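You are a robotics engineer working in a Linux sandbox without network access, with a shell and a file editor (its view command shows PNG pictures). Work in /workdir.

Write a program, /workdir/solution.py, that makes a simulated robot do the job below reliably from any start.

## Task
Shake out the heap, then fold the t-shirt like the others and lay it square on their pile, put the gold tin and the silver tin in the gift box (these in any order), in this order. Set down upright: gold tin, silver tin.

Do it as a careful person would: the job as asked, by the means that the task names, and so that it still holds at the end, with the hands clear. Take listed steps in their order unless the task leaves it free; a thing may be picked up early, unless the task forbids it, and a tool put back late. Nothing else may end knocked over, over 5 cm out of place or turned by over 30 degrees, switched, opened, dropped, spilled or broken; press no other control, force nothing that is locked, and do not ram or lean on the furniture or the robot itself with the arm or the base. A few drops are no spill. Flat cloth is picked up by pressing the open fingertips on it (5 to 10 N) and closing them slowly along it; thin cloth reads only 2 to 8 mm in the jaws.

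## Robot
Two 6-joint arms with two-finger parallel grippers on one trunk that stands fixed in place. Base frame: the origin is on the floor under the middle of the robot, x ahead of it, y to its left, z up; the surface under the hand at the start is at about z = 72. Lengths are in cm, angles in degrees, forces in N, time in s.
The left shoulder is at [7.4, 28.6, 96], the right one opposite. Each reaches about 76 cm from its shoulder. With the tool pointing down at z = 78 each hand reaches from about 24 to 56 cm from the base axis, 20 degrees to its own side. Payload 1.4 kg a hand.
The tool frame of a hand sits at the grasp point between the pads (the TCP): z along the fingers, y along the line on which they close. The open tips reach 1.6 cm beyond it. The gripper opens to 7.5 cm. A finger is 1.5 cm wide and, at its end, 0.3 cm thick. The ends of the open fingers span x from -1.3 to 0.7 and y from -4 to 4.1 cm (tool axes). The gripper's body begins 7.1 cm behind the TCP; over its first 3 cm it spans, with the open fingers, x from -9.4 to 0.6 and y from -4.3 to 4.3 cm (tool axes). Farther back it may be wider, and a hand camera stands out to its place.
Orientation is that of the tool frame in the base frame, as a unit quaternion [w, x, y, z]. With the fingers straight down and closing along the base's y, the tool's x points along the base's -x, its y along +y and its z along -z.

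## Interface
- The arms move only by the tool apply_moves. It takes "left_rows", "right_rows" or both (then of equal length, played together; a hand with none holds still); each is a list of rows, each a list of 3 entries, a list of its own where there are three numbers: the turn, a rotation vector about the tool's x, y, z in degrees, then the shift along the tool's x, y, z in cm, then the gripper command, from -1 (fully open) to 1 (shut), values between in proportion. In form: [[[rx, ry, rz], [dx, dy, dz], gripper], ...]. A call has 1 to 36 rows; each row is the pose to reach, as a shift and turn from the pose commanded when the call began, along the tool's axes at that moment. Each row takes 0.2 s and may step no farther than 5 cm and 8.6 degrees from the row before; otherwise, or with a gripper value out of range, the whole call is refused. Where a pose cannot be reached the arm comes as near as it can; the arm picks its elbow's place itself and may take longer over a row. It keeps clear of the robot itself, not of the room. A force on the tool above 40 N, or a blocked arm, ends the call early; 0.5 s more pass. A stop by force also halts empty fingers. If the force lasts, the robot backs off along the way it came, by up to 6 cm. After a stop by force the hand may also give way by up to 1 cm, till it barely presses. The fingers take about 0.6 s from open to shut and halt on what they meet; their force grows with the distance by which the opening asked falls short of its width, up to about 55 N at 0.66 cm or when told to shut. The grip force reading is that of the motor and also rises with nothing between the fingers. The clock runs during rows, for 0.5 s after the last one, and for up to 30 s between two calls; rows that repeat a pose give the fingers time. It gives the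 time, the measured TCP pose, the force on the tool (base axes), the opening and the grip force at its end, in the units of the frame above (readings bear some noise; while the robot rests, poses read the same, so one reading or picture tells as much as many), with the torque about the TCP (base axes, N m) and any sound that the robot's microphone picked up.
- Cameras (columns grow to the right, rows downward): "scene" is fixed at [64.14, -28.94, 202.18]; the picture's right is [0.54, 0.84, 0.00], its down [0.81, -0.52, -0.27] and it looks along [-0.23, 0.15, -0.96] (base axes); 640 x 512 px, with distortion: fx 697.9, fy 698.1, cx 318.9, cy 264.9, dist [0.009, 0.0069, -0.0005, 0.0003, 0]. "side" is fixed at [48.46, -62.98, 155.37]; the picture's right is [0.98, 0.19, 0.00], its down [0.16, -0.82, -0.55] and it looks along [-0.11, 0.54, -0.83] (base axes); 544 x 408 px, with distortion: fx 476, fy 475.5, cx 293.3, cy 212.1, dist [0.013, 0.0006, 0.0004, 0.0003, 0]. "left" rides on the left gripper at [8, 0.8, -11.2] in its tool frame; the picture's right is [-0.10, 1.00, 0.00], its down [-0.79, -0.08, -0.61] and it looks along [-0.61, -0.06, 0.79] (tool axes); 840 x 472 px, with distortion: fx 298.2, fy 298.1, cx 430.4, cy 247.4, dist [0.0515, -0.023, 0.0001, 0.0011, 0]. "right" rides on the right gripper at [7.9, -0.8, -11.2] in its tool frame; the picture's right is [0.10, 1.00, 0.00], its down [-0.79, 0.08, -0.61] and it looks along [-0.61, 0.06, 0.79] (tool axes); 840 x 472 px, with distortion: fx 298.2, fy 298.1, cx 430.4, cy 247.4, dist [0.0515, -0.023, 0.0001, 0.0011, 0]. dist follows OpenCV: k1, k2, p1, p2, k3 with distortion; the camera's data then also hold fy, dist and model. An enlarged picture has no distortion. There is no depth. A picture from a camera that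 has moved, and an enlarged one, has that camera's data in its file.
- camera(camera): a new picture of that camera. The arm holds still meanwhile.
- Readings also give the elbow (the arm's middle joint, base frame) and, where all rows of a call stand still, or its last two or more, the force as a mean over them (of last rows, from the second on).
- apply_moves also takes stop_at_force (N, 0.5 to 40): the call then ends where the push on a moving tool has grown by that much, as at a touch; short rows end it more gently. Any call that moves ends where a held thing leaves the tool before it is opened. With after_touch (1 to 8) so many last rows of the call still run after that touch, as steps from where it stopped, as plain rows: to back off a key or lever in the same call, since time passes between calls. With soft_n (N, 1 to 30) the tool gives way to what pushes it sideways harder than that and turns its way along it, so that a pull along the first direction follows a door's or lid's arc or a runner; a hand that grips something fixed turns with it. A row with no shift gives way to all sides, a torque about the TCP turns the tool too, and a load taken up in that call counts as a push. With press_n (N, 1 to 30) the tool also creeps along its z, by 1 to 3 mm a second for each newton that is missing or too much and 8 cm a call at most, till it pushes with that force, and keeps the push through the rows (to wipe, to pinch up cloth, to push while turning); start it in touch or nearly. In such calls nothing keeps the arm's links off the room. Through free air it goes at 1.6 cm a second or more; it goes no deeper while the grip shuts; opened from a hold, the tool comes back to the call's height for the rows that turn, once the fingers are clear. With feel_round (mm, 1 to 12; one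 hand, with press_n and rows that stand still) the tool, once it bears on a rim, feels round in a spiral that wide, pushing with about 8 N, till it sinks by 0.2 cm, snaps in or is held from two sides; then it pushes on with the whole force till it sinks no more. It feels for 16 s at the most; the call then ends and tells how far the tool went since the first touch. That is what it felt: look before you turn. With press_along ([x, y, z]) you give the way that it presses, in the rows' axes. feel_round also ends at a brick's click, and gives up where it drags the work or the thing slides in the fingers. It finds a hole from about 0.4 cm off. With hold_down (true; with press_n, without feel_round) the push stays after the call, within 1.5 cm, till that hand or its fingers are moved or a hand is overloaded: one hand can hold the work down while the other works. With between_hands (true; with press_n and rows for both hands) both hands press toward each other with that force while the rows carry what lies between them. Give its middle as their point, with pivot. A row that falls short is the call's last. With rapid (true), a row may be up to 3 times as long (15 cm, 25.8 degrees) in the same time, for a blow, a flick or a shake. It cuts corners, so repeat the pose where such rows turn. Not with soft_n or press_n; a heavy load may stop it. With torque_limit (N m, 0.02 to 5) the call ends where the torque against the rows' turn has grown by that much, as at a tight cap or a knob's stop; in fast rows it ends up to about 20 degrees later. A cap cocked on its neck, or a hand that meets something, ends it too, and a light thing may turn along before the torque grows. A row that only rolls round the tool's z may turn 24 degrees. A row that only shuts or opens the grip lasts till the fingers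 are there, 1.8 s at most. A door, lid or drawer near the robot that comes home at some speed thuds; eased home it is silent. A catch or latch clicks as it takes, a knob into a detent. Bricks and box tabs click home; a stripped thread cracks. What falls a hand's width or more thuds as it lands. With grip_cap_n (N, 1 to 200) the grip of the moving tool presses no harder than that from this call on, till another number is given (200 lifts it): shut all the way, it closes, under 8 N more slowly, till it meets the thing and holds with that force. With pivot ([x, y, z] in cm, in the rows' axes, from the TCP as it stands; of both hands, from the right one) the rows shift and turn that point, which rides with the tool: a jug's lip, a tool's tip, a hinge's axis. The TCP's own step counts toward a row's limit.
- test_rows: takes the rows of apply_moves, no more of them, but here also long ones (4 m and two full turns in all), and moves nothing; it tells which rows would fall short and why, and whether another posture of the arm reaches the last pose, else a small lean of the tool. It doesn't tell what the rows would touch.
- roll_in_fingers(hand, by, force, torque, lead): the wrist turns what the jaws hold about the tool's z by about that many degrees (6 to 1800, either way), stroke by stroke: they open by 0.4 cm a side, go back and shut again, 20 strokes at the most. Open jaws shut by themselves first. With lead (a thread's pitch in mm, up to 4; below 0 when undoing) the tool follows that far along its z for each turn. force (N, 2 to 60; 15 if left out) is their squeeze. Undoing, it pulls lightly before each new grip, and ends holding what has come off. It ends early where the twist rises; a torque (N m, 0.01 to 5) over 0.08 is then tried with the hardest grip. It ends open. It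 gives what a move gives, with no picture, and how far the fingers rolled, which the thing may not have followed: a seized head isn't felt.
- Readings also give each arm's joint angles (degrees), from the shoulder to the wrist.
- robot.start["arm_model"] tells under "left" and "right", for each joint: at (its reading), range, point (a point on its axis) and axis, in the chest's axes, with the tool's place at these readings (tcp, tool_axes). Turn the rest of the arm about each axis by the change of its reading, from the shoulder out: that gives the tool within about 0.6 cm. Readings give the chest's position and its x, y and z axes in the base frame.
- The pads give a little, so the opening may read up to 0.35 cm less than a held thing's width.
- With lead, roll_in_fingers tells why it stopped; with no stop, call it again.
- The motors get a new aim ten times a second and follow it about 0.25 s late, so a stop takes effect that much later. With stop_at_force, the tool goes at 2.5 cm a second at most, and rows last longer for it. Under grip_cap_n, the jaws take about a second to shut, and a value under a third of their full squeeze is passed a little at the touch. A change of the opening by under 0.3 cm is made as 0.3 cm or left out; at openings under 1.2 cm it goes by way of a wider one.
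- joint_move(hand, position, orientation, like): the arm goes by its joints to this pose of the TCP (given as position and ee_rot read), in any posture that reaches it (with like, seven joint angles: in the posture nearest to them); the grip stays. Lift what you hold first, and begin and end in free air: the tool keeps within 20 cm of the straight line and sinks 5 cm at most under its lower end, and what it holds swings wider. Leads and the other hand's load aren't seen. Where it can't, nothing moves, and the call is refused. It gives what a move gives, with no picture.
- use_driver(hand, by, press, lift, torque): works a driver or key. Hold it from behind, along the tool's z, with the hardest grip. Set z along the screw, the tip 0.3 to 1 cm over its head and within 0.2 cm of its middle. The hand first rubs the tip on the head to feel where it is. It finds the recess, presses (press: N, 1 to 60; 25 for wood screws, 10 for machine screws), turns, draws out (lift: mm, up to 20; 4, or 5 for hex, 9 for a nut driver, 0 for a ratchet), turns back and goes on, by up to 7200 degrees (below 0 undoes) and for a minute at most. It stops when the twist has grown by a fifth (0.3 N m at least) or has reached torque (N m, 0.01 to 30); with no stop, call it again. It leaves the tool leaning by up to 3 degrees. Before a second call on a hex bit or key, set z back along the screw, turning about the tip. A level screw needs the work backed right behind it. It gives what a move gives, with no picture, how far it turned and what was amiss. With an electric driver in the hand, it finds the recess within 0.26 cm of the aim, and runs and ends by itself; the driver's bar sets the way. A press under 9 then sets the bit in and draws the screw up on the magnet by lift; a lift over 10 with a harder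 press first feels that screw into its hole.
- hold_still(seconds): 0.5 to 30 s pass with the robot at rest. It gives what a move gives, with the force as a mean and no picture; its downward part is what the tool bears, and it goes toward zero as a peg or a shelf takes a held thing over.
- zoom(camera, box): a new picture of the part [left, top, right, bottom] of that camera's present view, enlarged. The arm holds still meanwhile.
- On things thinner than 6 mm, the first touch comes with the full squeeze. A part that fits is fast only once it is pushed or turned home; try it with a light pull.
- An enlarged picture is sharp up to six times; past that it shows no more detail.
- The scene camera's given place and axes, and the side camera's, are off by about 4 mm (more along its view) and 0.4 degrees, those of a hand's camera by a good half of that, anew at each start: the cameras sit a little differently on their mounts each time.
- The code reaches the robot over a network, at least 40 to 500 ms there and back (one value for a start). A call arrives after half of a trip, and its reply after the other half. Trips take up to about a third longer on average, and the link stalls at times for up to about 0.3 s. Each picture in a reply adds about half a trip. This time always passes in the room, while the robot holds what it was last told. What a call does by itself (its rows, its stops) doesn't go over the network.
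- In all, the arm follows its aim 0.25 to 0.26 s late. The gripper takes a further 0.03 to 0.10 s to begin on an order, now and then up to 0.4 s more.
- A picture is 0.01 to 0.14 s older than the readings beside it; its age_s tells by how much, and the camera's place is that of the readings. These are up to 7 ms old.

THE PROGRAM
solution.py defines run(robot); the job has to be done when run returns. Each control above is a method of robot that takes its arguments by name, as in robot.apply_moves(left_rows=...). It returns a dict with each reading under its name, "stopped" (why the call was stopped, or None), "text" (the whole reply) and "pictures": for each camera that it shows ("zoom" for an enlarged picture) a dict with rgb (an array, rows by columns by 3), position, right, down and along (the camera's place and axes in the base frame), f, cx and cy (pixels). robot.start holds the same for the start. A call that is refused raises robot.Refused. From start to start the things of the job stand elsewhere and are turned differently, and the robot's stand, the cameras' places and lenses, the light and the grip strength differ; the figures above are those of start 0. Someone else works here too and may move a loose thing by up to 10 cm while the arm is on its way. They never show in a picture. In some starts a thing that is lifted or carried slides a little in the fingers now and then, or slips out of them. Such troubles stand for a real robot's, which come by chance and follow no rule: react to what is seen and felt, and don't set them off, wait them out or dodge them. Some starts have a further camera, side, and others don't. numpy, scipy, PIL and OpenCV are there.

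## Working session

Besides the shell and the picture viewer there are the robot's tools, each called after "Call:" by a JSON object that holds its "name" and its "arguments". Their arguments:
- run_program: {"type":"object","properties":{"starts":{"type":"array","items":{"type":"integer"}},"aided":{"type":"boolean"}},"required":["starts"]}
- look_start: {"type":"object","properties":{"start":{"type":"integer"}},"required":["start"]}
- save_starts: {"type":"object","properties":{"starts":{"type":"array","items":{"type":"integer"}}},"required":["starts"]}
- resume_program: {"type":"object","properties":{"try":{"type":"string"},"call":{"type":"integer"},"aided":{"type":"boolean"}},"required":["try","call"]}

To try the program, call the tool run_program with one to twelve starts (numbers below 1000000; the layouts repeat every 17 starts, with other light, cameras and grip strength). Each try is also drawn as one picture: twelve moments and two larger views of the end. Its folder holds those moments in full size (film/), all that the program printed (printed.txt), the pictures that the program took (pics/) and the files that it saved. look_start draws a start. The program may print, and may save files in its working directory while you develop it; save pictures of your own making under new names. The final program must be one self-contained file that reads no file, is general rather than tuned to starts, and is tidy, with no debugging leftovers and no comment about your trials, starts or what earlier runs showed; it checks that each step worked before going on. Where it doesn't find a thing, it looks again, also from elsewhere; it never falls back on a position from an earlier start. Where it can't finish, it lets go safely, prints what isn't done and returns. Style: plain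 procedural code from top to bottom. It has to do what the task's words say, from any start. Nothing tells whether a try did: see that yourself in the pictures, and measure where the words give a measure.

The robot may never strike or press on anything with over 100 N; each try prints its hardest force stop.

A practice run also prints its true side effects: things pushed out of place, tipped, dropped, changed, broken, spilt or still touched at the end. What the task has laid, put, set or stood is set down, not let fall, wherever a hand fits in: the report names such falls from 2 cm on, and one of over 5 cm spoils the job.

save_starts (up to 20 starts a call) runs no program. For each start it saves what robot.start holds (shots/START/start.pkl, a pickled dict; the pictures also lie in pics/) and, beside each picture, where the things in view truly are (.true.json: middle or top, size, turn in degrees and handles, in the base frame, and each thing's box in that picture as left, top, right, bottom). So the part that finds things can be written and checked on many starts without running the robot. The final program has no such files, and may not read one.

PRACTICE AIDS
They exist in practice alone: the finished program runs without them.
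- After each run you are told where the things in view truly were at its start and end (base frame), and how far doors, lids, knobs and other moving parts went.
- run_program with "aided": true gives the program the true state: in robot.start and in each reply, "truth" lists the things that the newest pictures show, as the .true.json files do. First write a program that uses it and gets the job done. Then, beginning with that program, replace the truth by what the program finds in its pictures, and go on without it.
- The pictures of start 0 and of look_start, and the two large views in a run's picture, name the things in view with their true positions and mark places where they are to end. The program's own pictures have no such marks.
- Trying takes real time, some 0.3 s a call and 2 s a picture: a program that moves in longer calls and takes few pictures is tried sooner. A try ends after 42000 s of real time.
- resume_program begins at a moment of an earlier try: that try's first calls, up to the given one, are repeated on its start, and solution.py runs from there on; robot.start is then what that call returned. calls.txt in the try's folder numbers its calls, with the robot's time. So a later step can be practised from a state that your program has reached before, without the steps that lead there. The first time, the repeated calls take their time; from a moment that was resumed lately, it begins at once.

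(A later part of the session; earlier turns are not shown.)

```bash
cd /workdir && cat src/e_pile.py
```

```text
# ---------------------------------------------------------------------- pile
# Only one hand reaches the pile. A fingertip pressed on the near margin of its
# board draws it between the arms like a trailer, and pushes it back afterwards.

HITCH, AXLE = 13.8, 42.0
STROKE = 13.0
DRAWN = 1.0  # how far the fingers draw the laid shirt along as they leave it


def hitch_of(board, aside=0):
    return board[0] + turned((-HITCH, aside), board[1])


def trailed(board, aside, way):
    """The board's places while a point of its near margin goes straight along the way."""
    boards = [board]
    for _ in range(4):
        arm = hitch_of(boards[-1], aside) - boards[-1][0]
        angle = boards[-1][1] + math.degrees(turned(arm, 90) @ way / 4 / (HITCH * AXLE))
        boards.append((boards[-1][0] + arm + way / 4 - turned((-HITCH, aside), angle), angle))
    return boards


def board_miss(board, goal, leeway):
    return np.array([*(board[0] - goal[0]), board[1] - goal[1]]) / leeway


def board_stroke(board, goal, leeway):
    """The place along the margin and the way of the first of the fewest strokes that bring the board to the goal."""
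    def faults(strokes):
        now, found = board, []
        for number, (aside, *way) in enumerate(strokes.reshape(-1, 3)):
            boards = trailed(now, aside, np.array(way))
            now = boards[-1]
            excess = [math.hypot(*way) - STROKE, place['edge'] + 10 - now[0][0], now[0][1] - max(goal[0][1], board[0][1]) - 1]
            for hitch in (hitch_of(moved, aside) for moved in boards[::2]):
                excess += [max(place['edge'] + 2, 26) - hitch[0], abs(distance(hitch, (6, -30)) - 42.5) - 14.5, abs(aside) - 7]
            found += [*np.maximum(excess, 0), 0.02 * aside, *np.multiply(way, 0.005 + 0.005 * number)]
        return np.array([*board_miss(now, goal, leeway), *found])

    fewest = 1 + int(distance(hitch_of(board), hitch_of(goal)) / (STROKE + 2))
    plans = [least_squares(faults, np.tile([0, *(hitch_of(goal) - hitch_of(board)) / count], count), max_nfev=25)
             for count in (fewest, fewest + 1)]
    best = min(plans, key=lambda found: found.cost + 0.04 * len(found.x)).x
    return np.clip(best[0], -7, 7), best[1:3]


def find_board(picture, board, least=0.012):
    view = top_view(picture, BOARD_TOP)
    shown = known(view) & ~morph(teal(view) | badge(view), cv2.MORPH_DILATE, 0.5)
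    shown &= depth_in(MAP, *board, BOARD_SIZE) > -9
    score = shown * (2.0 * ochre(view) - 1) * np.exp(-distance(MAP, picture['position']) / 25)
    expected = 0.0002 * np.clip(depth_in(MAP, *board, BOARD_SIZE), -9, 9)
    fit = fit_rectangle(score + expected, BOARD_SIZE, board[0], 7, board[1] + np.arange(-25, 26, 5), None)
    log('board', board[:2], fit[:2], 100 * fit[2])
    dump('board', view, lines=[turned(np.array([(1, 1), (1, -1), (-1, -1), (-1, 1)]) * BOARD_SIZE / 2, fit[1]) + fit[0]], box=(board[0][0] - 25, board[0][0] + 25, board[0][1] - 25, board[0][1] + 25))
    return fit[:2] if fit[2] > least else None


def hitch_depth(picture, hitch, angle, level):
    """How much farther along the board the hitch lies than thought, from a close look at the edge."""
    view, steps = top_view(picture, level), np.arange(-4, 3, 0.125)
    rays = hitch + turned(np.dstack(np.meshgrid(steps + HITCH - BOARD_SIZE[0] / 2, np.arange(-5, 5.1, 0.5))), angle)
    first = sample(ochre(view), rays).argmax(1)
    bare = sample(pale(view, 0.2), rays[np.arange(len(rays)), np.maximum(first - 6, 0)]) & (first > 0)
    return np.clip(np.median(steps[first[bare]]), -2.5, 2.5) if bare.sum() > 2 else None


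def finger_at(hitch, angle, side, lean, z):
    """The shut fingertip at the hitch, flat side to the pile and leaning away from it, with the wrist clear of the trunk."""
    aslant = np.clip(outward('right', hitch) - angle, -50, np.interp(distance(hitch, (6, -30)), (24, 34), (10, 50)))
    return tips_on(at('right', (*hitch, z + 1.7), angle + aslant, lean / unit(aslant)[0], side - aslant, 0), z)


def drag_board(robot, board, aside, way):
    """One brisk stroke, since the fingertip creeps on the board while it is under load."""
    boards = trailed(board, aside, way)
    stroke = [(hitch_of(moved, aside), moved[1]) for moved in boards]
    hitch, inward, along = stroke[0][0], unit(board[1]), unit(heading(way))
    side = min((-90, 90), key=lambda side: max(abs(a + side - outward('right', spot)) for spot, a in stroke))
    pushing = along @ inward
    lean = 20 + 3.5 * pushing

    def finger(depth, z):
        return finger_at(hitch + depth * inward, board[1], side, lean, z)

    move(robot, {'right': finger(-1.7, PILE_TOP + 4), 'rows': 3})
    move(robot, {'right': finger(-0.7, BOARD_TOP + 2)}, step=2)
    seen = hitch_depth(snap(robot, 'right'), hitch, board[1], BOARD_TOP) or 0
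    level = BOARD_TOP + touch_down(robot, 'right', finger(seen, BOARD_TOP))
    closer = hitch_depth(snap(robot, 'right'), hitch, board[1], level + 0.3)
    depth = (seen if closer is None else closer) + 0.3 - 0.2 * pushing
    log('stroke', aside, way, boards[-1], seen, closer, level)
    if level < BOARD_TOP + 2:
        stroke.append((stroke[-1][0] + (3.8 - 2 * pushing) * along, stroke[-1][1]))
        poses = [finger_at(spot + depth * inward, angle, side, lean, level) for spot, angle in stroke]
        force = 8 - 2.5 * along @ unit(poses[0][BEARING]) - np.interp(reading['right_ft_force'][2], (6, 12), (0, 3))
        play(robot, plan([{'right': finger(depth, level + up), 'rows': 2} for up in (1, 0)]
                         + [{'right': pressing('right', pose, force)} for pose in poses]
                         + [{'rows': 1}, {'right': shifted(poses[-2], (0, 0, 1)), 'rows': 2}], 3.4, 7))
        place['pile'] = boards[-2]
    move(robot, {'right': here('right', (*-unit(place['pile'][1]), 4))}, lifted(13, 'right'), step=3)


def slide_board(robot, goal, leeway):
    for looks in range(22):
        hitch = hitch_of(place['pile'])
        out = min(distance(hitch, (6, -30)) - 4, distance(place['pile'][0], (6, -30)) - 12, 47)
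        spot = (6, -30) + max(out, 23) * unit(outward('right', hitch))
        move(robot, lifted(max(0, 88 - position('right')[2]), 'right'), {'right': at('right', (*spot, 88), opening=7.5)})
        seen = find_board(snap(robot, 'right'), place['pile'])
        place['pile'] = seen or locate_pile(robot)
        if seen and distance(hitch_of(seen), hitch) < 6:
            place.setdefault('pile home', seen)
            *off, askew = board_miss(seen, goal, leeway)
            if max(math.hypot(*off), abs(askew)) < np.clip(looks / 9, 1, 1.3):
                park(robot, 'right')
                return
            drag_board(robot, seen, *board_stroke(seen, goal, leeway))
    raise Failed('the board with the pile did not get to its place')


def fetch_board(robot, packet):
    """Brings the pile where both hands reach it, beside the folded shirt and clear of the table's edge."""
    slide_board(robot, (np.array([max(place['edge'] + 12, 42), packet[1] - 31.3]), -75), (6, 2.2, 20))


def put_board_back(robot):
    if 'pile home' in place:
        slide_board(robot, place['pile home'], (2.8, 2.8, 18))


def take_packet(robot, skew):
    """Lifts the folded shirt by its near edge; gives how far its foot and that edge lie from the word on its chest."""
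    view, shirt, chest, upward = see_packet(robot)
    angle = upward - skew
    foot = np.mean([(end_of(shirt, chest - aside * unit(angle + 90), angle + 180) - chest) @ unit(angle) for aside in (5.5, 7.5)])
    edges = {hand: (end_of(shirt, chest + (foot + max(GRIP[hand], 3.5)) * unit(angle), angle - 90) - chest) @ unit(angle + 90)
             for hand in HANDS}
    near = np.mean(list(edges.values()))
    log('take packet', foot, edges)
    for hand, yaw in (('right', angle + 168), ('left', angle)):
        across = np.clip(near, edges[hand] - 0.7, edges[hand] + 0.7)
        spot = chest + turned((foot + GRIP[hand], across), angle)
        inward = unit(angle + 90 + wrap(yaw - angle, 180))
        room = distance(place['things'], spot - 13 * unit(yaw)).min(initial=9)  # for the camera on the hand
        tilt = np.interp(room, (4, 7), (25, 34)) if hand == 'left' else 19
        poses = [on_table(hand, spot + 0.8 * inward + turned(deeper, angle), yaw, tilt) for deeper in ((0, 0), (SIDE[hand], 1.5))]
        if not any(pinch(robot, sight(robot, view, {hand: pose}, TABLE + 1.5), 6.5, 7, inward) for pose in poses):
            raise Failed('the fingers did not catch the folded shirt')
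        held_at[hand] = turned(misfit[hand], -angle) + (GRIP[hand] - PILE_SIZE[0] / 2 - 0.3 * SIDE[hand], across - near)
    lift_packet(robot, (chest + (foot + PILE_SIZE[0] / 2) * unit(angle), angle, TABLE))
    return foot, near


def lift_packet(robot, target):
    carry(robot, *(side_line(target, *where) for where in ((-4, 10), (2, 24), (-1, PILE_TOP + 32 - target[2]))), step=3.5)


def see_pile(robot, centre, z):
    view = overview(robot, z, (distance(MAP, centre + (6, 0)) < 5))
    found = patches(morph(cloth_colour(view) | badge(view), cv2.MORPH_CLOSE, 0.5) & (distance(MAP, centre) < 24), 60)
    if not found:
        raise Failed('the pile is out of sight')
    dump('laid', view, found[:1])
    return view, min(found, key=lambda patch: distance(MAP[patch], centre).min())


def top_edges(view, centre, direction, side):
    """How far the top shirt's side lies beyond the pile's, at the foot and at the collar; 0 where an arm hides it.

    The shirt ends at another colour or in the shade of its fold.
    """
    steps = np.arange(7.25, 20, 0.25)
    beyond = []
    for start in centre + np.outer((-8, 5), unit(direction)):
        rays = sample(view, start + turned(np.dstack(np.meshgrid(steps, np.arange(-1.5, 1.6, 0.25))), direction + side))
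        light = rays[..., 1].mean(0)
        shaded = light < 0.93 * np.maximum.accumulate(light)
        end = np.argmax((teal(rays).mean(0) < 0.5) | shaded | (steps == steps[-1]))
        hidden = known(rays[:, end]).mean() < 0.5
        beyond.append(max(steps[end] + 0.5 * shaded[end] - PILE_SIZE[1] / 2, 0 if hidden else -9))
    return np.array(beyond)


def pleat(view, word_end, direction, foot):
    """How unevenly the cloth is lit between the far end of the word and the foot, where a pleat tends to form."""
    patch = np.dstack(np.meshgrid(np.linspace(max(foot + 2, -8), -2.5, 22), np.linspace(-2.3, 0.7, 13)))
    light = cv2.blur(np.nan_to_num(sample(view, word_end + turned(patch, direction))[..., 1]), (3, 3))
    return np.ptp(np.log(light).mean(0)) if light.min() > 0 else 0


def fold_onto_pile(robot, centre, direction, wanted, foot, near, skew):
    """Folds the hanging shirt on the pile, looks before letting go, and lifts and lays it again till it fits."""
    middle = wanted + turned((foot + PILE_SIZE[0] / 2, near + 9.1), direction)
    turn, high, along, slant = 0.5, 21.2 - 1.6 * np.clip(near + 10.5, -1, 1), 0.4, 0.9
    for leeway in (1, 1, 1.1, 1.25, 1.5, math.inf):
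        target = (middle, direction + turn, PILE_TOP)
        fold_sides(robot, target, 11.5, high, along, slant)
        view, shirt = see_pile(robot, centre, PILE_TOP + 1.5)
        zoom(robot, 'held', centre, PILE_TOP, ('scene',))
        chest, upward, length = lettering(view, shirt, direction)
        off = (turned(chest - wanted, -direction) + (-0.3, (length - WORD) / 2 - DRAWN)) * (length > 4.5)
        askew = np.clip(upward - skew - direction, -12, 12) * (length > 9)
        wide = top_edges(view, centre, direction, 90) + 0.4 - DRAWN
        uneven = pleat(view, chest + length / 2 * unit(direction + 90), direction, foot) * (length > 4.5)
        log('HELD', off, askew, wide, uneven, 'by', turned(middle - wanted, -direction), turn, high, along, slant, 'word', length)
        if max(abs(off / (1.4, 1.1)).max(), abs(askew) / 6.5, abs(wide).max() / 1.5, uneven / 0.075) < leeway:
            return target
        lift_packet(robot, target)
        if uneven < 0.15:
            middle = middle - turned(np.clip(off, -3, 3) * (0.4, 0.55), direction)
            turn, along = turn - 0.15 * askew, np.clip(along + 0.08 * askew, -0.5, 2)
            high = np.clip(high - 0.9 * (wide.mean() - off[1]), 16, 23.3)
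            slant = np.clip(slant + 0.5 * (wide[0] - wide[1]), -1, 3)


def lay_on_pile(robot, beyond, skew):
    view, before = see_pile(robot, place['pile'][0], PILE_TOP)
    chest, direction = chest_of(view, before & (depth_in(MAP, *place['pile'], PILE_SIZE) > -1), place['pile'][1])
    centre = chest + turned((3.5, -0.4), direction)
    log('pile', centre, direction, place['pile'])
    foot, near = take_packet(robot, skew)
    wanted = centre - turned((beyond - 0.6, 0.6 * (near + 10.2)), direction)
    place['on the pile'] = True
    leave_folded(robot, fold_onto_pile(robot, centre, direction, wanted, foot, near, skew))
    view, shirt = see_pile(robot, centre, PILE_TOP + 1.5)
    zoom(robot, 'laid', centre, PILE_TOP, ('scene',))
    log('TRUE', shirt_truth(), [(t['centre'][:2], t['yaw']) for k, t in TRUTH.items() if 'folded' in k])
    chest, upward = chest_of(view, shirt, direction)
    sides = np.array([top_edges(view, centre, direction, side) for side in (-90, 90)])
    beside = ~before & (depth_in(MAP, centre, direction, PILE_SIZE) < 0)
    out = cv2.distanceTransform(np.uint8(beside), cv2.DIST_L2, 3)[morph(shirt & teal(view), cv2.MORPH_OPEN, 0.75)].max() / PIXELS
    uneven = pleat(view, chest + WORD / 2 * unit(direction + 90), direction, foot)
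    log('ONPILE', turned(chest - wanted, -direction), upward - skew - direction, 'out', out, sides.ravel(), 'crease', creases(view, chest, upward), uneven)
    in_place = out < 1.8 and distance(chest, wanted) < 2.2 and abs(upward - skew - direction) < 9
    full_width = sides.mean(1).min() > -2.2 and sides.max(1).sum() > -2.2
    if not (in_place and full_width and creases(view, chest, upward) < 4 and uneven < 0.12):
        raise Failed('the shirt does not lie neat on the pile')


def take_off_pile(robot):
    """Lifts a shirt that came out badly off the pile and lays it on the table."""
    spot = place['pile'][0]
    view, _ = see_pile(robot, spot, PILE_TOP + 1.5)
    pose = shifted(on_table('right', spot), (0, 0, PILE_TOP - TABLE))
    pose = sight(robot, view, {'right': shifted(pose, (0, 0, 1.2))}, PILE_TOP + 1.5)['right']
    if not any(pinch(robot, {'right': shifted(pose, (0, 0, -deeper))}, 4, 5) for deeper in (0, 0.9)):
        raise Failed('the shirt does not lie neat on the pile')
    set_down(robot)
```

```bash
cd /workdir && cat src/d_cloth.py
```

```text
# ----------------------------------------------------------- seeing the shirt

CLOTH = TABLE + 0.5
SHIRT_WIDTH = 34.6
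WORD = 13.7  # the length of the word that is printed on the chest


def displacement(view, close, spot, span):
    """How far from its place on the map a hand's close view shows the cloth within about this span of the spot."""
    near, reach = np.round(spot * PIXELS) / PIXELS, 3.5 + span / 3.5
    seen, mapped = sample(close, near + grid(3 * span)), sample(view, near + grid(3 * span + reach))
    weight = np.exp(-distance(grid(3 * span), (0, 0)) / span) * known(seen)
    cost = sum(cv2.matchTemplate(np.float32(known(mapped) & (teal(mapped) == cloth)),
                                 np.float32(weight * (teal(seen) != cloth)), cv2.TM_CCORR) for cloth in (True, False))
    return -grid(reach).reshape(-1, 2)[np.argmin(cost + 0.5 * distance(grid(reach), (0, 0)) ** 2)]


def see_shirt(robot, level=CLOTH):
    """A map of the table and the shirt's patch on it; free hands look at what the fixed cameras don't show."""
    pile, direction = place['pile'][:2]
    zone = (MAP_X > place['edge'] - 1) & (MAP_Y > pile[1]) & (depth_in(MAP, pile, direction, BOARD_SIZE) < -1)
    view = overview(robot, level, (abs(MAP_X - 52) < 14) & (abs(MAP_Y - place['middle']) < 22))
    for hand in ('right', 'left', None):
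        found = patches(morph(cloth_colour(view) | badge(view), cv2.MORPH_CLOSE, 0.5) & zone, 60)
        unseen = MAP[morph(found[0], cv2.MORPH_DILATE, 0.25) & ~known(view)] if found else None
        if not hand or found and (len(unseen) < 13 * PIXELS or any(map(holds, HANDS))):
            break
        if not holds(hand):
            spot = unseen.mean(0) if found else (48, 25 * SIDE[hand] - 15)
            more = top_view(look_at(robot, hand, spot, 34), level)
            if found:
                more = sample(more, MAP + displacement(view, more, spot, 10.5))
            view = np.where(np.isnan(view), more, view)
            park(robot, hand)
    if not found or found[0].sum() < 150 * PIXELS ** 2:
        raise Failed('the shirt was not found')
    dump('shirt', view, found[:1])
    return view, found[0]


def tip_of(shirt, direction, hand=None):
    """The outermost point of the cloth in this direction, of those that the hand reaches."""
    points = MAP[shirt & place['free']]
    if not len(points):
        raise Failed('no part of the shirt lies free')
    beyond = np.maximum(distance(points, (6, 30 * SIDE[hand])) - 64, 0) if hand else 0
    return points[np.argmax(points @ unit(direction) - 3 * beyond)]


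def hem_corners(view, shirt):
    """The corners of a straight, square-ended far edge as long as the hem, or None."""
    bare = known(view) & ~shirt
    for turn in (0, 20, -20):
        corners = {hand: tip_of(shirt, turn + 35 * SIDE[hand]) for hand in HANDS}
        left, right = corners.values()
        angle = heading(left - right) - 90
        line = np.linspace(left, right, 30)[3:-3]
        straight = not (sample(bare, line - 2.5 * unit(angle)) | sample(shirt, line + 3.5 * unit(angle))).any()
        square = all(not sample(shirt, tip + turned((-8, 4 * SIDE[hand]), angle))
                     and not sample(bare, tip + turned((-9, -4 * SIDE[hand]), angle)) for hand, tip in corners.items())
        log('hem?', distance(left, right), straight, square)
        plain = not chest_is_up(view, shirt & (MAP_X > line[:, 0].mean() - 16))
        if 27 < distance(left, right) < 39 and abs(angle) < 30 and line[:, 0].mean() > 46 and straight and square and plain:
            return corners
    return None


def collar_of_open_shirt(view, shirt):
    """Where the collar is if the shirt lies open, stretched away from the hands, and the area that is amiss."""
    def flaws(collar):
        down, across = collar[0] - MAP_X, abs(MAP_Y - collar[1])
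        body = (across < SHIRT_WIDTH / 2 - 2.5) & (down > np.maximum(2.5, across - 5)) & (down < 26)
        around = ((across > 29) | (down < 0.45 * across - 5)) & (down < 19)
        return ((body & pale(view, 0.55) & ~shirt).sum() + (around & shirt).sum()) / PIXELS ** 2

    top = tip_of(shirt, 0)[0]
    collar = min((np.array([top, place['middle'] + aside]) for aside in (0, 1.5, -1.5, 3, -3)), key=flaws)
    log('collar', collar, flaws(collar))
    return collar, flaws(collar) if max(54, place['edge'] + 23) < top < 67 else math.inf


def collar_near(view, guess, downward):
    """The middle of the collar, from the dark seam that runs round its front."""
    shade = np.where(teal(view), np.log(view[..., 1] + 0.05), np.nan).astype(np.float32)
    spots = guess + grid(5)

    def seam(angle):
        inner, middle, outer = (sample(shade, spots + turned(unit(angle) * (radius - 0.7, radius), downward))
                                for radius in (4.6, 5.2, 5.8))
        return cv2.dilate(np.clip(np.nan_to_num(np.minimum(inner, outer) - middle), 0, 0.1), np.ones((3, 3)))

    score = np.mean([seam(angle) for angle in range(-80, 81, 8)], 0) * np.exp(-distance(spots, guess) ** 2 / 150)
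    return spots[score == score.max()][0]


def lettering(view, shirt, rough):
    """The middle of what shows of the word on the chest, the direction toward the collar and the word's length."""
    inside = morph(shirt, cv2.MORPH_ERODE, 0.75) & known(view) & ~morph(badge(view), cv2.MORPH_DILATE, 1)
    plain = view[inside & teal(view), 0]
    found = plain.size and patches(morph(inside & (view[..., 0] > np.median(plain) + 0.2), cv2.MORPH_CLOSE, 1), 8)
    if not found:
        return np.zeros(2), rough, 0
    points = MAP[found[0]]
    upward = rough + wrap(heading(np.linalg.svd(points - points.mean(0), full_matrices=False)[2][1]) - rough, 180)
    local = turned(points, -upward)
    log('word', np.ptp(local, axis=0), upward, rough)
    return turned((np.median(local[:, 0]), (local[:, 1].min() + local[:, 1].max()) / 2), upward), upward, np.ptp(local[:, 1])


def chest_of(view, shirt, rough):
    chest, upward, length = lettering(view, shirt, rough)
    if abs(length - WORD) > 2.5 or abs(upward - rough) > 25:
        raise Failed('the chest does not lie flat')
    return chest, upward


def chest_is_up(view, shirt):
    warm = (view[..., 0] > 1.15 * view[..., 2]) & (view[..., 0] > 0.35)
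    return (warm & morph(shirt, cv2.MORPH_ERODE, 1)).sum() > PIXELS ** 2


def creases(view, chest, upward):
    """The area of the dark creases round the word on the chest."""
    light = view[teal(view) & (depth_in(MAP, chest, upward, (13, 13)) > 0), 1]
    return (light < 0.78 * np.median(np.append(light, 1))).sum() / PIXELS ** 2


def straight_edge(shirt, rough):
    """The middle, outward direction and length of the straight edge that faces about this way."""
    border = MAP[shirt & ~morph(shirt, cv2.MORPH_ERODE, 0.25)]
    border = border[sample(shirt, border - 2 * unit(rough)) & ~sample(shirt, border + 1.5 * unit(rough))]
    heights = [border @ unit(angle) for angle in rough + np.arange(-24, 25, 2)]
    points = border[max((abs(h - level) < 0.8 for h in heights for level in h[::4]), key=np.sum)]
    along = np.linalg.svd(points - points.mean(0), full_matrices=False)[2][0]
    low, high = np.percentile((points - points.mean(0)) @ along, (1, 99))
    return points.mean(0) + along * (low + high) / 2, rough + wrap(heading(along) + 90 - rough, 180), high - low


def end_of(shirt, start, direction):
    """Where the cloth ends on the way from a point on it."""
    line = start + np.arange(0, 45, 0.125)[:, None] * unit(direction)
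    return line[np.argmin(sample(shirt, line))]


# ---------------------------------------------------------- handling the shirt

sighted = {}  # each hand's last close view and the place in it that the hand was aimed at
misfit = {}  # from the map to each hand's own readings, as last measured


def holds(hand):
    return aimed[hand][OPENING] == 0 and gap(hand) > 0.045


def fingertips(pose):
    return pose[:2] + 1.6 * rotation(pose)[:2, 2]


def carry(robot, *legs, **options):
    go(robot, *legs, **options)
    if not all(holds(hand) for hand in HANDS if hand in legs[-1]):
        raise Failed('the shirt slipped out')


def on_table(hand, spot, yaw=None, tilt=0):
    """The pose with both fingertips on the table round the spot."""
    bearing = outward(hand, spot) if yaw is None else yaw
    return tips_on(at(hand, (*spot, TABLE + 2), bearing, tilt), TABLE)


def sight(robot, view, poses, level=CLOTH):
    """Looks from close above the poses; gives them with the errors of the hands' readings taken out.

    Those errors are mostly turns of the wrist, which move the fingertips less than the camera's view.
    """
    go(robot, *({hand: shifted(pose, (0, 0, up), 7.5) for hand, pose in poses.items()} for up in (10, 5)))
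    for hand, pose in poses.items():
        close = top_view(snap(robot, hand), level)
        if not teal(close).any():
            raise Failed('the shirt is not where it was seen')
        off = displacement(view, close, fingertips(pose), 3.5)
        sighted[hand] = close, fingertips(pose) + off
        misfit[hand] = turned(turned(off, -pose[BEARING]) * (0.75 - 0.007 * pose[TILT], 0.75), pose[BEARING])
        log('misfit', hand, fingertips(pose), off, misfit[hand])
    return {hand: shifted(pose, (*misfit[hand], 0)) for hand, pose in poses.items()}


def pinch(robot, poses, width, force=6, pinned=(0, 0), least=0.1):
    """Presses the open fingertips on the cloth and closes them along it; False if they catch too little or too much.

    The finger that lies in the pinned direction stays where it is while the other one closes.
    """
    def jaws(opening, press, up=0):
        by = (*np.multiply(pinned, (width - opening) / 2), up)
        return {hand: pressing(hand, shifted(pose, by, opening), press) for hand, pose in poses.items()}

    move(robot, {**jaws(width, 0, 3.2), 'rows': 2})
    move(robot, jaws(width, 0), jaws(width, force - 1), {**jaws(width, force - 0.5), 'rows': 2},
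         {**jaws(0, force + 1), 'rows': round(3 + width)}, {**jaws(0, force - 1), 'rows': 3}, jaws(0, 0, 2.5), step=1.3)
    missed = [hand for hand in poses if not (holds(hand) and least < gap(hand) < 1.3 + width / 4)]
    if missed:
        let_go(robot, *missed)
    return not missed


def take_tip(robot, view, shirt, hand, tip, width=3.0, yaw=None):
    """Pinches the cloth just inside the tip, and farther in after a miss."""
    for reach in (4, 9, 14):
        spot = MAP[shirt & (distance(MAP, tip) < reach)].mean(0)
        if pinch(robot, sight(robot, view, {hand: on_table(hand, spot, yaw)}), width):
            return
    raise Failed('the fingers did not catch the cloth')


def abreast(centre, z, width, angle=0, jaws=12):
    """The hands side by side across the angle, turned toward each other by jaws."""
    return {hand: facing(hand, (*(centre + SIDE[hand] * width / 2 * unit(angle + 90)), z), angle - SIDE[hand] * jaws)
            for hand in HANDS}


def apart():
    return float(np.linalg.norm(position('left') - position('right')))


def set_down(robot):
    """Lays what the hands hold of the shirt on the free part of the table, and parks them."""
    if all(map(holds, HANDS)):
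        move(robot, {'left': here('left', opening=4), 'rows': 2}, {'left': here('left', (0, 6, 6), 4)})
    park(robot, *(hand for hand in HANDS if not holds(hand)))
    for hand in filter(holds, HANDS):
        spot = (47, place.get('middle', -30) + 10)
        for _ in range(3):
            if move(robot, lifted(8, hand), {hand: at(hand, (spot[0], position(hand)[1], 132))},
                    {hand: at(hand, (*spot, 125))}, {hand: at(hand, (*spot, TABLE + 7))}):
                break
        let_go(robot, hand)
        park(robot, hand)
        place['on the pile'] = False


def shake(robot, *hands):
    play(robot, {hand: [shifted(aimed[hand], (0, 0, -10)), aimed[hand]] * 2 for hand in hands}, rapid=True)


# ------------------------------------------------------------- shaking it out

def take_heap(robot):
    _, heap = see_shirt(robot)
    depth = cv2.distanceTransform(np.uint8(heap), cv2.DIST_L2, 3)
    top = at('right', (*MAP[depth == depth.max()][0], TABLE + 5.5), opening=4)
    move(robot, {'right': shifted(top, (0, 0, 12))}, {'right': top, 'rows': 4}, {'right': shifted(top, opening=0)})


def draw_out(robot):
    """The right hand shakes the shirt and trails it over the table, which leaves a corner at the far end."""
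    x, start = max(42, place['edge'] + 13), min(place['middle'] + 20, 10)
    carry(robot, lifted(12, 'right'), {'right': at('right', (x, (start + position('right')[1]) / 2, 131))})
    shake(robot, 'right')
    carry(robot, {'right': at('right', (x, start, 126))}, {'right': at('right', (x, start - 51, TABLE + 5))})
    return see_shirt(robot)


def lower(robot, width):
    """Brings the hands down on the table, with the cloth between them slack."""
    near = max(place['edge'] + 7, 31)
    go(robot, abreast((near - 1, place['middle']), 80, width - 3), abreast((near, place['middle']), 76, width - 4))


def take_far_corners(robot):
    """Ends with two corners that lie far apart in the hands."""
    if all(map(holds, HANDS)):
        lower(robot, max(apart(), 32))
    elif holds('left'):
        x = max(42, place['edge'] + 13)
        go(robot, lifted(8, 'left'), {'left': at('left', (x, place['middle'], 125))},
           {'left': at('left', (x, place['middle'] + 18, TABLE + 4))})
    if holds('left'):
        let_go(robot, 'left')
    park(robot, *(hand for hand in HANDS if not holds(hand)))
    if not holds('right'):
        view, shirt = see_shirt(robot)
        take_tip(robot, view, shirt, 'right', tip_of(shirt, -70, 'right'), 4)
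    for wanted in (52, 42, 0):
        view, shirt = draw_out(robot)
        tip = tip_of(shirt, 90)
        hand = 'left' if distance(tip, position('right')) > wanted + 2 else 'right'
        log('strip', distance(tip, position('right')), 'held', which(position('right')), 'tip', which(tip))
        if hand == 'right':
            let_go(robot, 'right')
        take_tip(robot, view, shirt, hand, tip, 4)
        if hand == 'left':
            return


def held_high(width):
    return abreast((46.5, place['middle']), 123, width)


def pull_taut(robot):
    carry(robot, lifted(8, *HANDS), held_high(max(apart() - 2, 32)))
    while reading['right_ft_force'][1] - reading['left_ft_force'][1] < 7 and apart() < 53:
        carry(robot, held_high(apart() + 4.5))
    log('spread', apart(), reading['right_ft_force'][1] - reading['left_ft_force'][1])
    return apart() - 1


def spread(robot, width, far, drop):
    """Both hands shake the hanging shirt and lay it on the table from far away toward the robot."""
    shake(robot, *HANDS)
    carry(robot, abreast((far, place['middle']), TABLE + drop, width), {'rows': 2},
          abreast((far - 33, place['middle']), TABLE + drop - 31, width), step=4)
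    view = see_shirt(robot)
    log('LAID', width, [which(position(hand)) for hand in HANDS])
    return view


def swap_hands(robot):
    """Turns the shirt round: both sleeves are laid to the left and each is taken by the other hand."""
    near = np.array([max(place['edge'] + 5, 32), min(place['middle'] + 22, 10)])
    far = np.array([56, near[1] - 9])
    carry(robot, lifted(8, *HANDS), abreast((46, place['middle']), 121, 28),
          *({'left': at('left', (near[0], y, z), tilt=32), 'right': at('right', (far[0], y - 9, z))}
            for y, z in ((-18, 116), (near[1] - 19, 93), (near[1], 76))))
    let_go(robot, *HANDS)
    park(robot, *HANDS)
    for hand, spot, way, yaw in (('right', near, 113, 0), ('left', far, 45, None)):
        view, shirt = see_shirt(robot)
        tip = tip_of(shirt & (distance(MAP, spot) < distance(MAP[shirt], spot).min() + 8), way)
        log('swap', which(tip))
        take_tip(robot, view, shirt, hand, tip, yaw=yaw)
        if hand == 'right':
            carry(robot, lifted(6, 'right'), {'right': facing('right', (near[0] + 1, far[1] - 21, 82), 0)})


def take_instead(robot, view, shirt, tips):
    for hand, tip in tips.items():
        log('take', hand, which(tip))
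        let_go(robot, hand)
        take_tip(robot, view, shirt, hand, tip)


def hand_for_tip(robot, shirt, width, last):
    """The hand that takes the farthest tip: the nearer one, or in turns; of cloth that lies square, the one across."""
    tip = tip_of(shirt, 0)
    nearer = min(HANDS, key=lambda hand: distance(tip, position(hand)))
    breadth = (shirt & (MAP_X == tip[0] - 12)).sum() / PIXELS
    square = breadth > width * (0.62 + 0.018 * abs(tip[1] - place['middle']))
    hand = OTHER[nearer] if square else OTHER[last] if last else nearer
    return hand if reaches(robot, hand, on_table(hand, tip - (4, SIDE[hand]))) else OTHER[hand]


def take_hem(robot):
    """The hands take the farthest tip till they hold the sleeves, which lays the hem out straight."""
    hand = None
    for _ in range(6):
        width = pull_taut(robot)
        if width < SHIRT_WIDTH + (2.5 if hand else 0):
            return
        view, shirt = spread(robot, width, np.clip(place['edge'] + 35, 61, 67), 41)
        corners = hem_corners(view, shirt)
        lower(robot, width)
        if corners:
            take_instead(robot, view, shirt, corners)
            return
        hand = hand_for_tip(robot, shirt, width, hand)
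        take_instead(robot, view, shirt, {hand: tip_of(shirt, 0, hand)})
    raise Failed('the hem was not found')


def open_out(robot):
    """Ends with the shirt on its chest and the hem's corners in the hands; gives the collar's place."""
    take_far_corners(robot)
    take_hem(robot)
    again = False
    for _ in range(6):
        carry(robot, lifted(8, *HANDS), held_high(SHIRT_WIDTH - 2))
        view, shirt = spread(robot, SHIRT_WIDTH - 2, np.clip(place['edge'] + 28, 58, 61), 49)
        collar, flaws = collar_of_open_shirt(view, shirt)
        face_up = chest_is_up(view, shirt)
        if flaws < 12 and not face_up:
            return collar
        again = flaws < 30 and not face_up and not again
        if again:
            continue
        corners = flaws > 30 and hem_corners(view, shirt)
        sleeves = shirt & (MAP_X > tip_of(shirt, 0)[0] - 15)
        lower(robot, SHIRT_WIDTH)
        take_instead(robot, view, shirt, corners or {hand: tip_of(sleeves, 65 * SIDE[hand], hand) for hand in HANDS})
        if not corners:
            if face_up and flaws < 60:
                swap_hands(robot)
            take_hem(robot)
    raise Failed('the shirt did not open out')


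# -------------------------------------------------------------------- folding

def fold_in_half(robot, collar):
    """Lays the hem short of the collar, then as much farther as it takes to make the shirt as long as the others."""
    def hem(short, z, slack):
        return abreast(collar - (short, 0), z, SHIRT_WIDTH - slack, jaws=0)

    carry(robot, hem(22, 93, 0.6), step=3)
    carry(robot, hem(7, 83, 0.6), hem(4, 77, 1.5), step=3)
    _, shirt = see_shirt(robot)
    length = MAP_X[shirt & (abs(MAP_Y - collar[1]) < 6)].max(initial=0) - straight_edge(shirt, 180)[0][0]
    farther = np.clip(2 * (length - PILE_SIZE[0] + 3.1), 0, 7.5)
    log('hem', length, farther)
    carry(robot, hem(4 - farther, 76.5, 2), step=2)
    carry(robot, hem(4 - farther, 75, 2.6))
    let_go(robot, *HANDS)
    park(robot, *HANDS)


def see_half_fold(robot, rough):
    view, shirt = see_shirt(robot)
    middle, angle, length = straight_edge(shirt, rough)
    depths = [distance(end_of(shirt, start, angle + 180), start) + 2
              for start in middle + turned([(-2, -10), (-2, 0), (-2, 10)], angle)]
    log('HALF', middle, angle, length, depths)
    if length < 27 or min(depths) < 19 or max(depths) > 27.5:
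        raise Failed('the fold across the shirt is crooked')
    return view, shirt, middle, angle


def turn_over(robot):
    """Lifts the halved shirt by its fold and draws it over the table's edge, which lays it smooth with the chest up."""
    view, shirt, middle, angle = see_half_fold(robot, 180)
    ends = {hand: end_of(shirt, middle + turned((-3, -15.3 * SIDE[hand]), angle), angle) for hand in HANDS}
    for deeper in (0, 2):
        poses = {hand: on_table(hand, ends[hand] + (deeper, 0), -90 * SIDE[hand]) for hand in HANDS if not holds(hand)}
        if pinch(robot, sight(robot, view, poses), 4):
            break
    else:
        raise Failed('the fingers did not catch the fold')
    width = np.clip(apart() + 3.7, 31.5, 34.5)
    edge, y = place['edge'], place['middle'] + 2
    brink, fold = max(edge - 8, 16), np.array([max(56.5, edge + 24.5), y + 2.5])
    low = np.interp(edge - brink, (3, 7), (93.5, 90))

    def hands(centre, z, angle=0, slack=0):
        return abreast(centre, z, width - slack, angle, 90)

    carry(robot, hands((42, y - 2), 90, slack=2), hands((38, y), 101), step=3.5)
    move(robot, hands((brink, y), 101), hands((brink, y), low), step=3.5)
    carry(robot, hands((edge + 5, y), low - 2), hands((edge / 2 + 27, y), low - 7, 4), hands((49, y + 0.5), 78.5, 12),
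          hands(fold - 2 * unit(20), 74.5, 20, 1), hands(fold, 74.2, 20, 2), hands(fold - 1.5 * unit(20), 74.2, 20, 3),
          step=2.5)
    let_go(robot, *HANDS)
    park(robot, *HANDS)


# Where the hands hold the shirt's side, from the fold across it; cloth beyond the left hand would hang in a pleat.
GRIP = {'left': 1.6, 'right': 18.0}
ASLANT = -105  # the collar's direction while the folded shirt waits on the table
held_at = {}  # each hand's place along and across the side that they hold, from its middle


def take_side_line(robot):
    """Takes both ends of the line along which the shirt's left side is to be folded under."""
    view, shirt, _, angle = see_half_fold(robot, 20)
    chest, _ = chest_of(view, shirt, angle + 180)
    foot = end_of(shirt, chest + (PILE_SIZE[1] / 2 - 0.4) * unit(angle + 90), angle)
    spots = {hand: foot - (GRIP[hand] + 0.7) * unit(angle) for hand in HANDS}
    log('side line', foot, chest)
    pose = min((on_table('left', spots['left'], angle - turn) for turn in (0, 8, 16)), key=lambda pose: max(pose[TILT], 30))
    pose = sight(robot, view, {'left': pose})['left']
    if any(pinch(robot, {'left': shifted(pose, (*-deeper * unit(angle), 0))}, 7, 8, least=least)
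           for deeper, least in ((0, 0.45), (1.2, 0.15))):
        carry(robot, {'left': tips_on(at('left', (*fingertips(here('left')), TABLE + 4), -65, 32, 55), TABLE + 1.5)})
        pose = sight(robot, view, {'right': on_table('right', spots['right'], angle, 25)})['right']
        close, spot = sighted['right']
        to_collar = collar_near(close, spot + turned((-3, -11.5), angle), angle) - spot
        log('to collar', turned(to_collar, -angle))
        pose[:2] += np.clip(math.hypot(*to_collar) - 11.2, -1, 3.5) * unit(heading(to_collar))
        pinch(robot, {'right': pose}, 7, 8, least=0.15)
    if not all(map(holds, HANDS)):
        raise Failed('the fingers did not catch the side')
    for hand in HANDS:
        held_at[hand] = np.array([GRIP[hand] + 0.7 - PILE_SIZE[0] / 2 - 0.5 * SIDE[hand], 0])


def side_line(target, out, up, along=0, slant=0):
    """The hands on a line that runs with the target's length, so far out from its middle, above it and along it.

    The right hand is higher than the left by slant. They lean no more than they must, for that twists the cloth.
    """
    centre, direction, level = target
    alike = abs(yaw_of('left') - yaw_of('right')) < 90
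    poses = {}
    for hand in HANDS:
        spot, z = centre + turned(held_at[hand] + (along, out), direction), level + up - SIDE[hand] * slant / 2
        ahead = outward(hand, spot)
        if hand == 'left':
            lean = np.interp(z, (TABLE + 4, PILE_TOP + 2), (19, 32 if alike else 38)), min(ahead, -35 if alike else -55)
        else:
            lean = 27 if alike else 20, ahead + np.interp(up, (12, 32), (50, 15))
        pose = facing(hand, (*spot, z + 1), yaw_of(hand) + wrap(direction - yaw_of(hand), 180), *lean)
        while pose[TILT] > lean[0] and joint_margin(hand, tips_on(pose, z)) > 11:
            pose[TILT] -= 1
        poses[hand] = tips_on(pose, z)
    return poses


def fold_sides(robot, target, out, high, along=0, slant=0):
    """Lays the hanging shirt away from the robot and then back over itself, so that both sides end up under the chest.

    The hands turn round so far out and so high; the higher a hand, the wider the shirt stays at its end.
    """
    touch = out - 14.2 + 0.36 * high
    away = [(*where, along, slant) for where in ((touch, 24.5), (out - 0.5, high + 1), (out, high))]
    back = [(out + 7 - high / 2, 11.5, along), (3.5, 5.3, along / 2), (-5.4, 3.5)]
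    carry(robot, side_line(target, touch - 11, 32, 0, slant), {'rows': 2}, step=4)
    for way in (away, back):
        carry(robot, *(side_line(target, *where) for where in way), step=2.5)


def leave_folded(robot, target):
    """The hands ease their pull, and the fingers open on their way out, which smooths the cloth that they held."""
    def moved(hand, along, out, up, opening=None):
        return here(hand, (*turned((SIDE[hand] * along, out), target[1]), up), opening)

    carry(robot, side_line(target, -5.4, 2.2))
    pull = np.subtract(reading['left_ft_force'], reading['right_ft_force'])[:2] @ unit(target[1]) / 2
    move(robot, {hand: moved(hand, np.clip(0.5 * pull - 1, 0, 3), 0, 0) for hand in HANDS}, step=2)
    move(robot, {**{hand: moved(hand, 0, -5.2, 0.5, 5) for hand in HANDS}, 'rows': 4})
    move(robot, {hand: moved(hand, 0, 2, 6) for hand in HANDS}, step=2)
    park(robot, *HANDS)


def see_packet(robot):
    """The map, the folded shirt's patch on it, and the place and direction of the word on its chest."""
    view, shirt = see_shirt(robot, TABLE + 1.5)
    shirt = morph(shirt, cv2.MORPH_CLOSE, 2)
    chest, upward, length = lettering(view, shirt, ASLANT)
    chest = chest + (WORD - length) / 2 * unit(upward + 90)
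    if length < 9.5 or creases(view, chest, upward) > 7:
        raise Failed('the folded shirt is not smooth')
    return view, shirt, chest, upward


def measure_packet(robot):
    """The folded shirt's middle, how far that lies beyond the word, and how far the word is turned against its edges."""
    view, shirt, chest, upward = see_packet(robot)
    skew = sum(np.clip(upward + side - straight_edge(shirt, upward + side)[1], -8, 8) for side in (180, -90)) / 3
    local = turned(MAP[shirt] - chest, skew - upward)
    low, high = local.min(0), local.max(0)
    log('PACKET', chest, upward - skew, 'print', upward, 'along', low[0], high[0], 'near', low[1], 'far', high[1],
        'fill', 100 * len(local) / PIXELS ** 2 / (high - low).prod(), 'crease', creases(view, chest, upward))
    if abs(high[0] - low[0] - PILE_SIZE[0]) > 2.6 or abs(low[1] + PILE_SIZE[1] / 2) > 2.2:
        raise Failed('the folded shirt is not square')
    return MAP[shirt].mean(0), (low[0] + high[0]) / 2, skew


def fold_on_table(robot):
    """Folds the shirt between the other things and the place to which the pile is brought."""
    fold_in_half(robot, open_out(robot))
    turn_over(robot)
    target = np.array([max(place['edge'] + 14, 44), np.clip(place['limit'] - 18.5, -5.5, 2)]), ASLANT, TABLE
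    try:
        take_side_line(robot)
        carry(robot, lifted(8, *HANDS), side_line((target[0], ASLANT - 15, TABLE), 0, 27), step=3)
        fold_sides(robot, target, 17, 21)
    except Failed:
        set_down(robot)
        raise
    leave_folded(robot, target)
```

```bash
cd /workdir && diff -r old/src_070 src; for d in runs/070_*; do echo $d $(tail -1 $d/calls.txt | cut -c1-80); done
```

```text
diff -r old/src_070/d_cloth.py src/d_cloth.py
465c465
<     foot = end_of(shirt, chest + (PILE_SIZE[1] / 2 + 0.1) * unit(angle + 90), angle)
---
>     foot = end_of(shirt, chest + (PILE_SIZE[1] / 2 - 0.4) * unit(angle + 90), angle)
477c477
<         pose[:2] += np.clip(math.hypot(*to_collar) - 11.4, -1, 3.5) * unit(heading(to_collar))
---
>         pose[:2] += np.clip(math.hypot(*to_collar) - 11.2, -1, 3.5) * unit(heading(to_collar))
diff -r old/src_070/e_pile.py src/e_pile.py
8a9
> DRAWN = 1.0  # how far the fingers draw the laid shirt along as they leave it
196,197c197,198
<     middle = wanted + turned((foot + PILE_SIZE[0] / 2, near + 9), direction)
<     turn, high, along, slant = 0.5, 21.2 - 1.6 * np.clip(near + 10.5, -1, 1), 0.25, 0.9
---
>     middle = wanted + turned((foot + PILE_SIZE[0] / 2, near + 9.1), direction)
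>     turn, high, along, slant = 0.5, 21.2 - 1.6 * np.clip(near + 10.5, -1, 1), 0.4, 0.9
204c205
<         off = (turned(chest - wanted, -direction) + (-0.3, (length - WORD) / 2 - 0.3)) * (length > 4.5)
---
>         off = (turned(chest - wanted, -direction) + (-0.3, (length - WORD) / 2 - DRAWN)) * (length > 4.5)
206c207
<         wide = top_edges(view, centre, direction, 90) + 0.2
---
>         wide = top_edges(view, centre, direction, 90) + 0.4 - DRAWN
209c210
<         if max(abs(off).max() / 1.1, abs(askew) / 6.5, abs(wide).max() / 1.5, uneven / 0.075) < leeway:
---
>         if max(abs(off / (1.4, 1.1)).max(), abs(askew) / 6.5, abs(wide).max() / 1.5, uneven / 0.075) < leeway:
225c226
<     wanted = centre - turned((beyond - 0.6, (near + 10.4) / 2), direction)
---
>     wanted = centre - turned((beyond - 0.6, 0.6 * (near + 10.2)), direction)
Only in src: t1.py
Only in src: t2.py
Only in src: t3.py
Only in src: t4.py
Only in src: t5.py
Only in src: t6.py
Only in src: t7.py
Only in src: t8.py
Only in src: t9.py
runs/070_start170 375 696.8 s camera
runs/070_start172 311 699.7 s camera
runs/070_start177 600 1349.9 s apply_moves
runs/070_start178 684 1326.1 s apply_moves
runs/070_start179 334 614.3 s camera
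runs/070_start180 280 532.6 s camera
runs/070_start181 374 700.4 s camera
runs/070_start182 305 547.3 s camera
runs/070_start183 708 1398.5 s apply_moves
runs/070_start185 314 603.4 s camera
```

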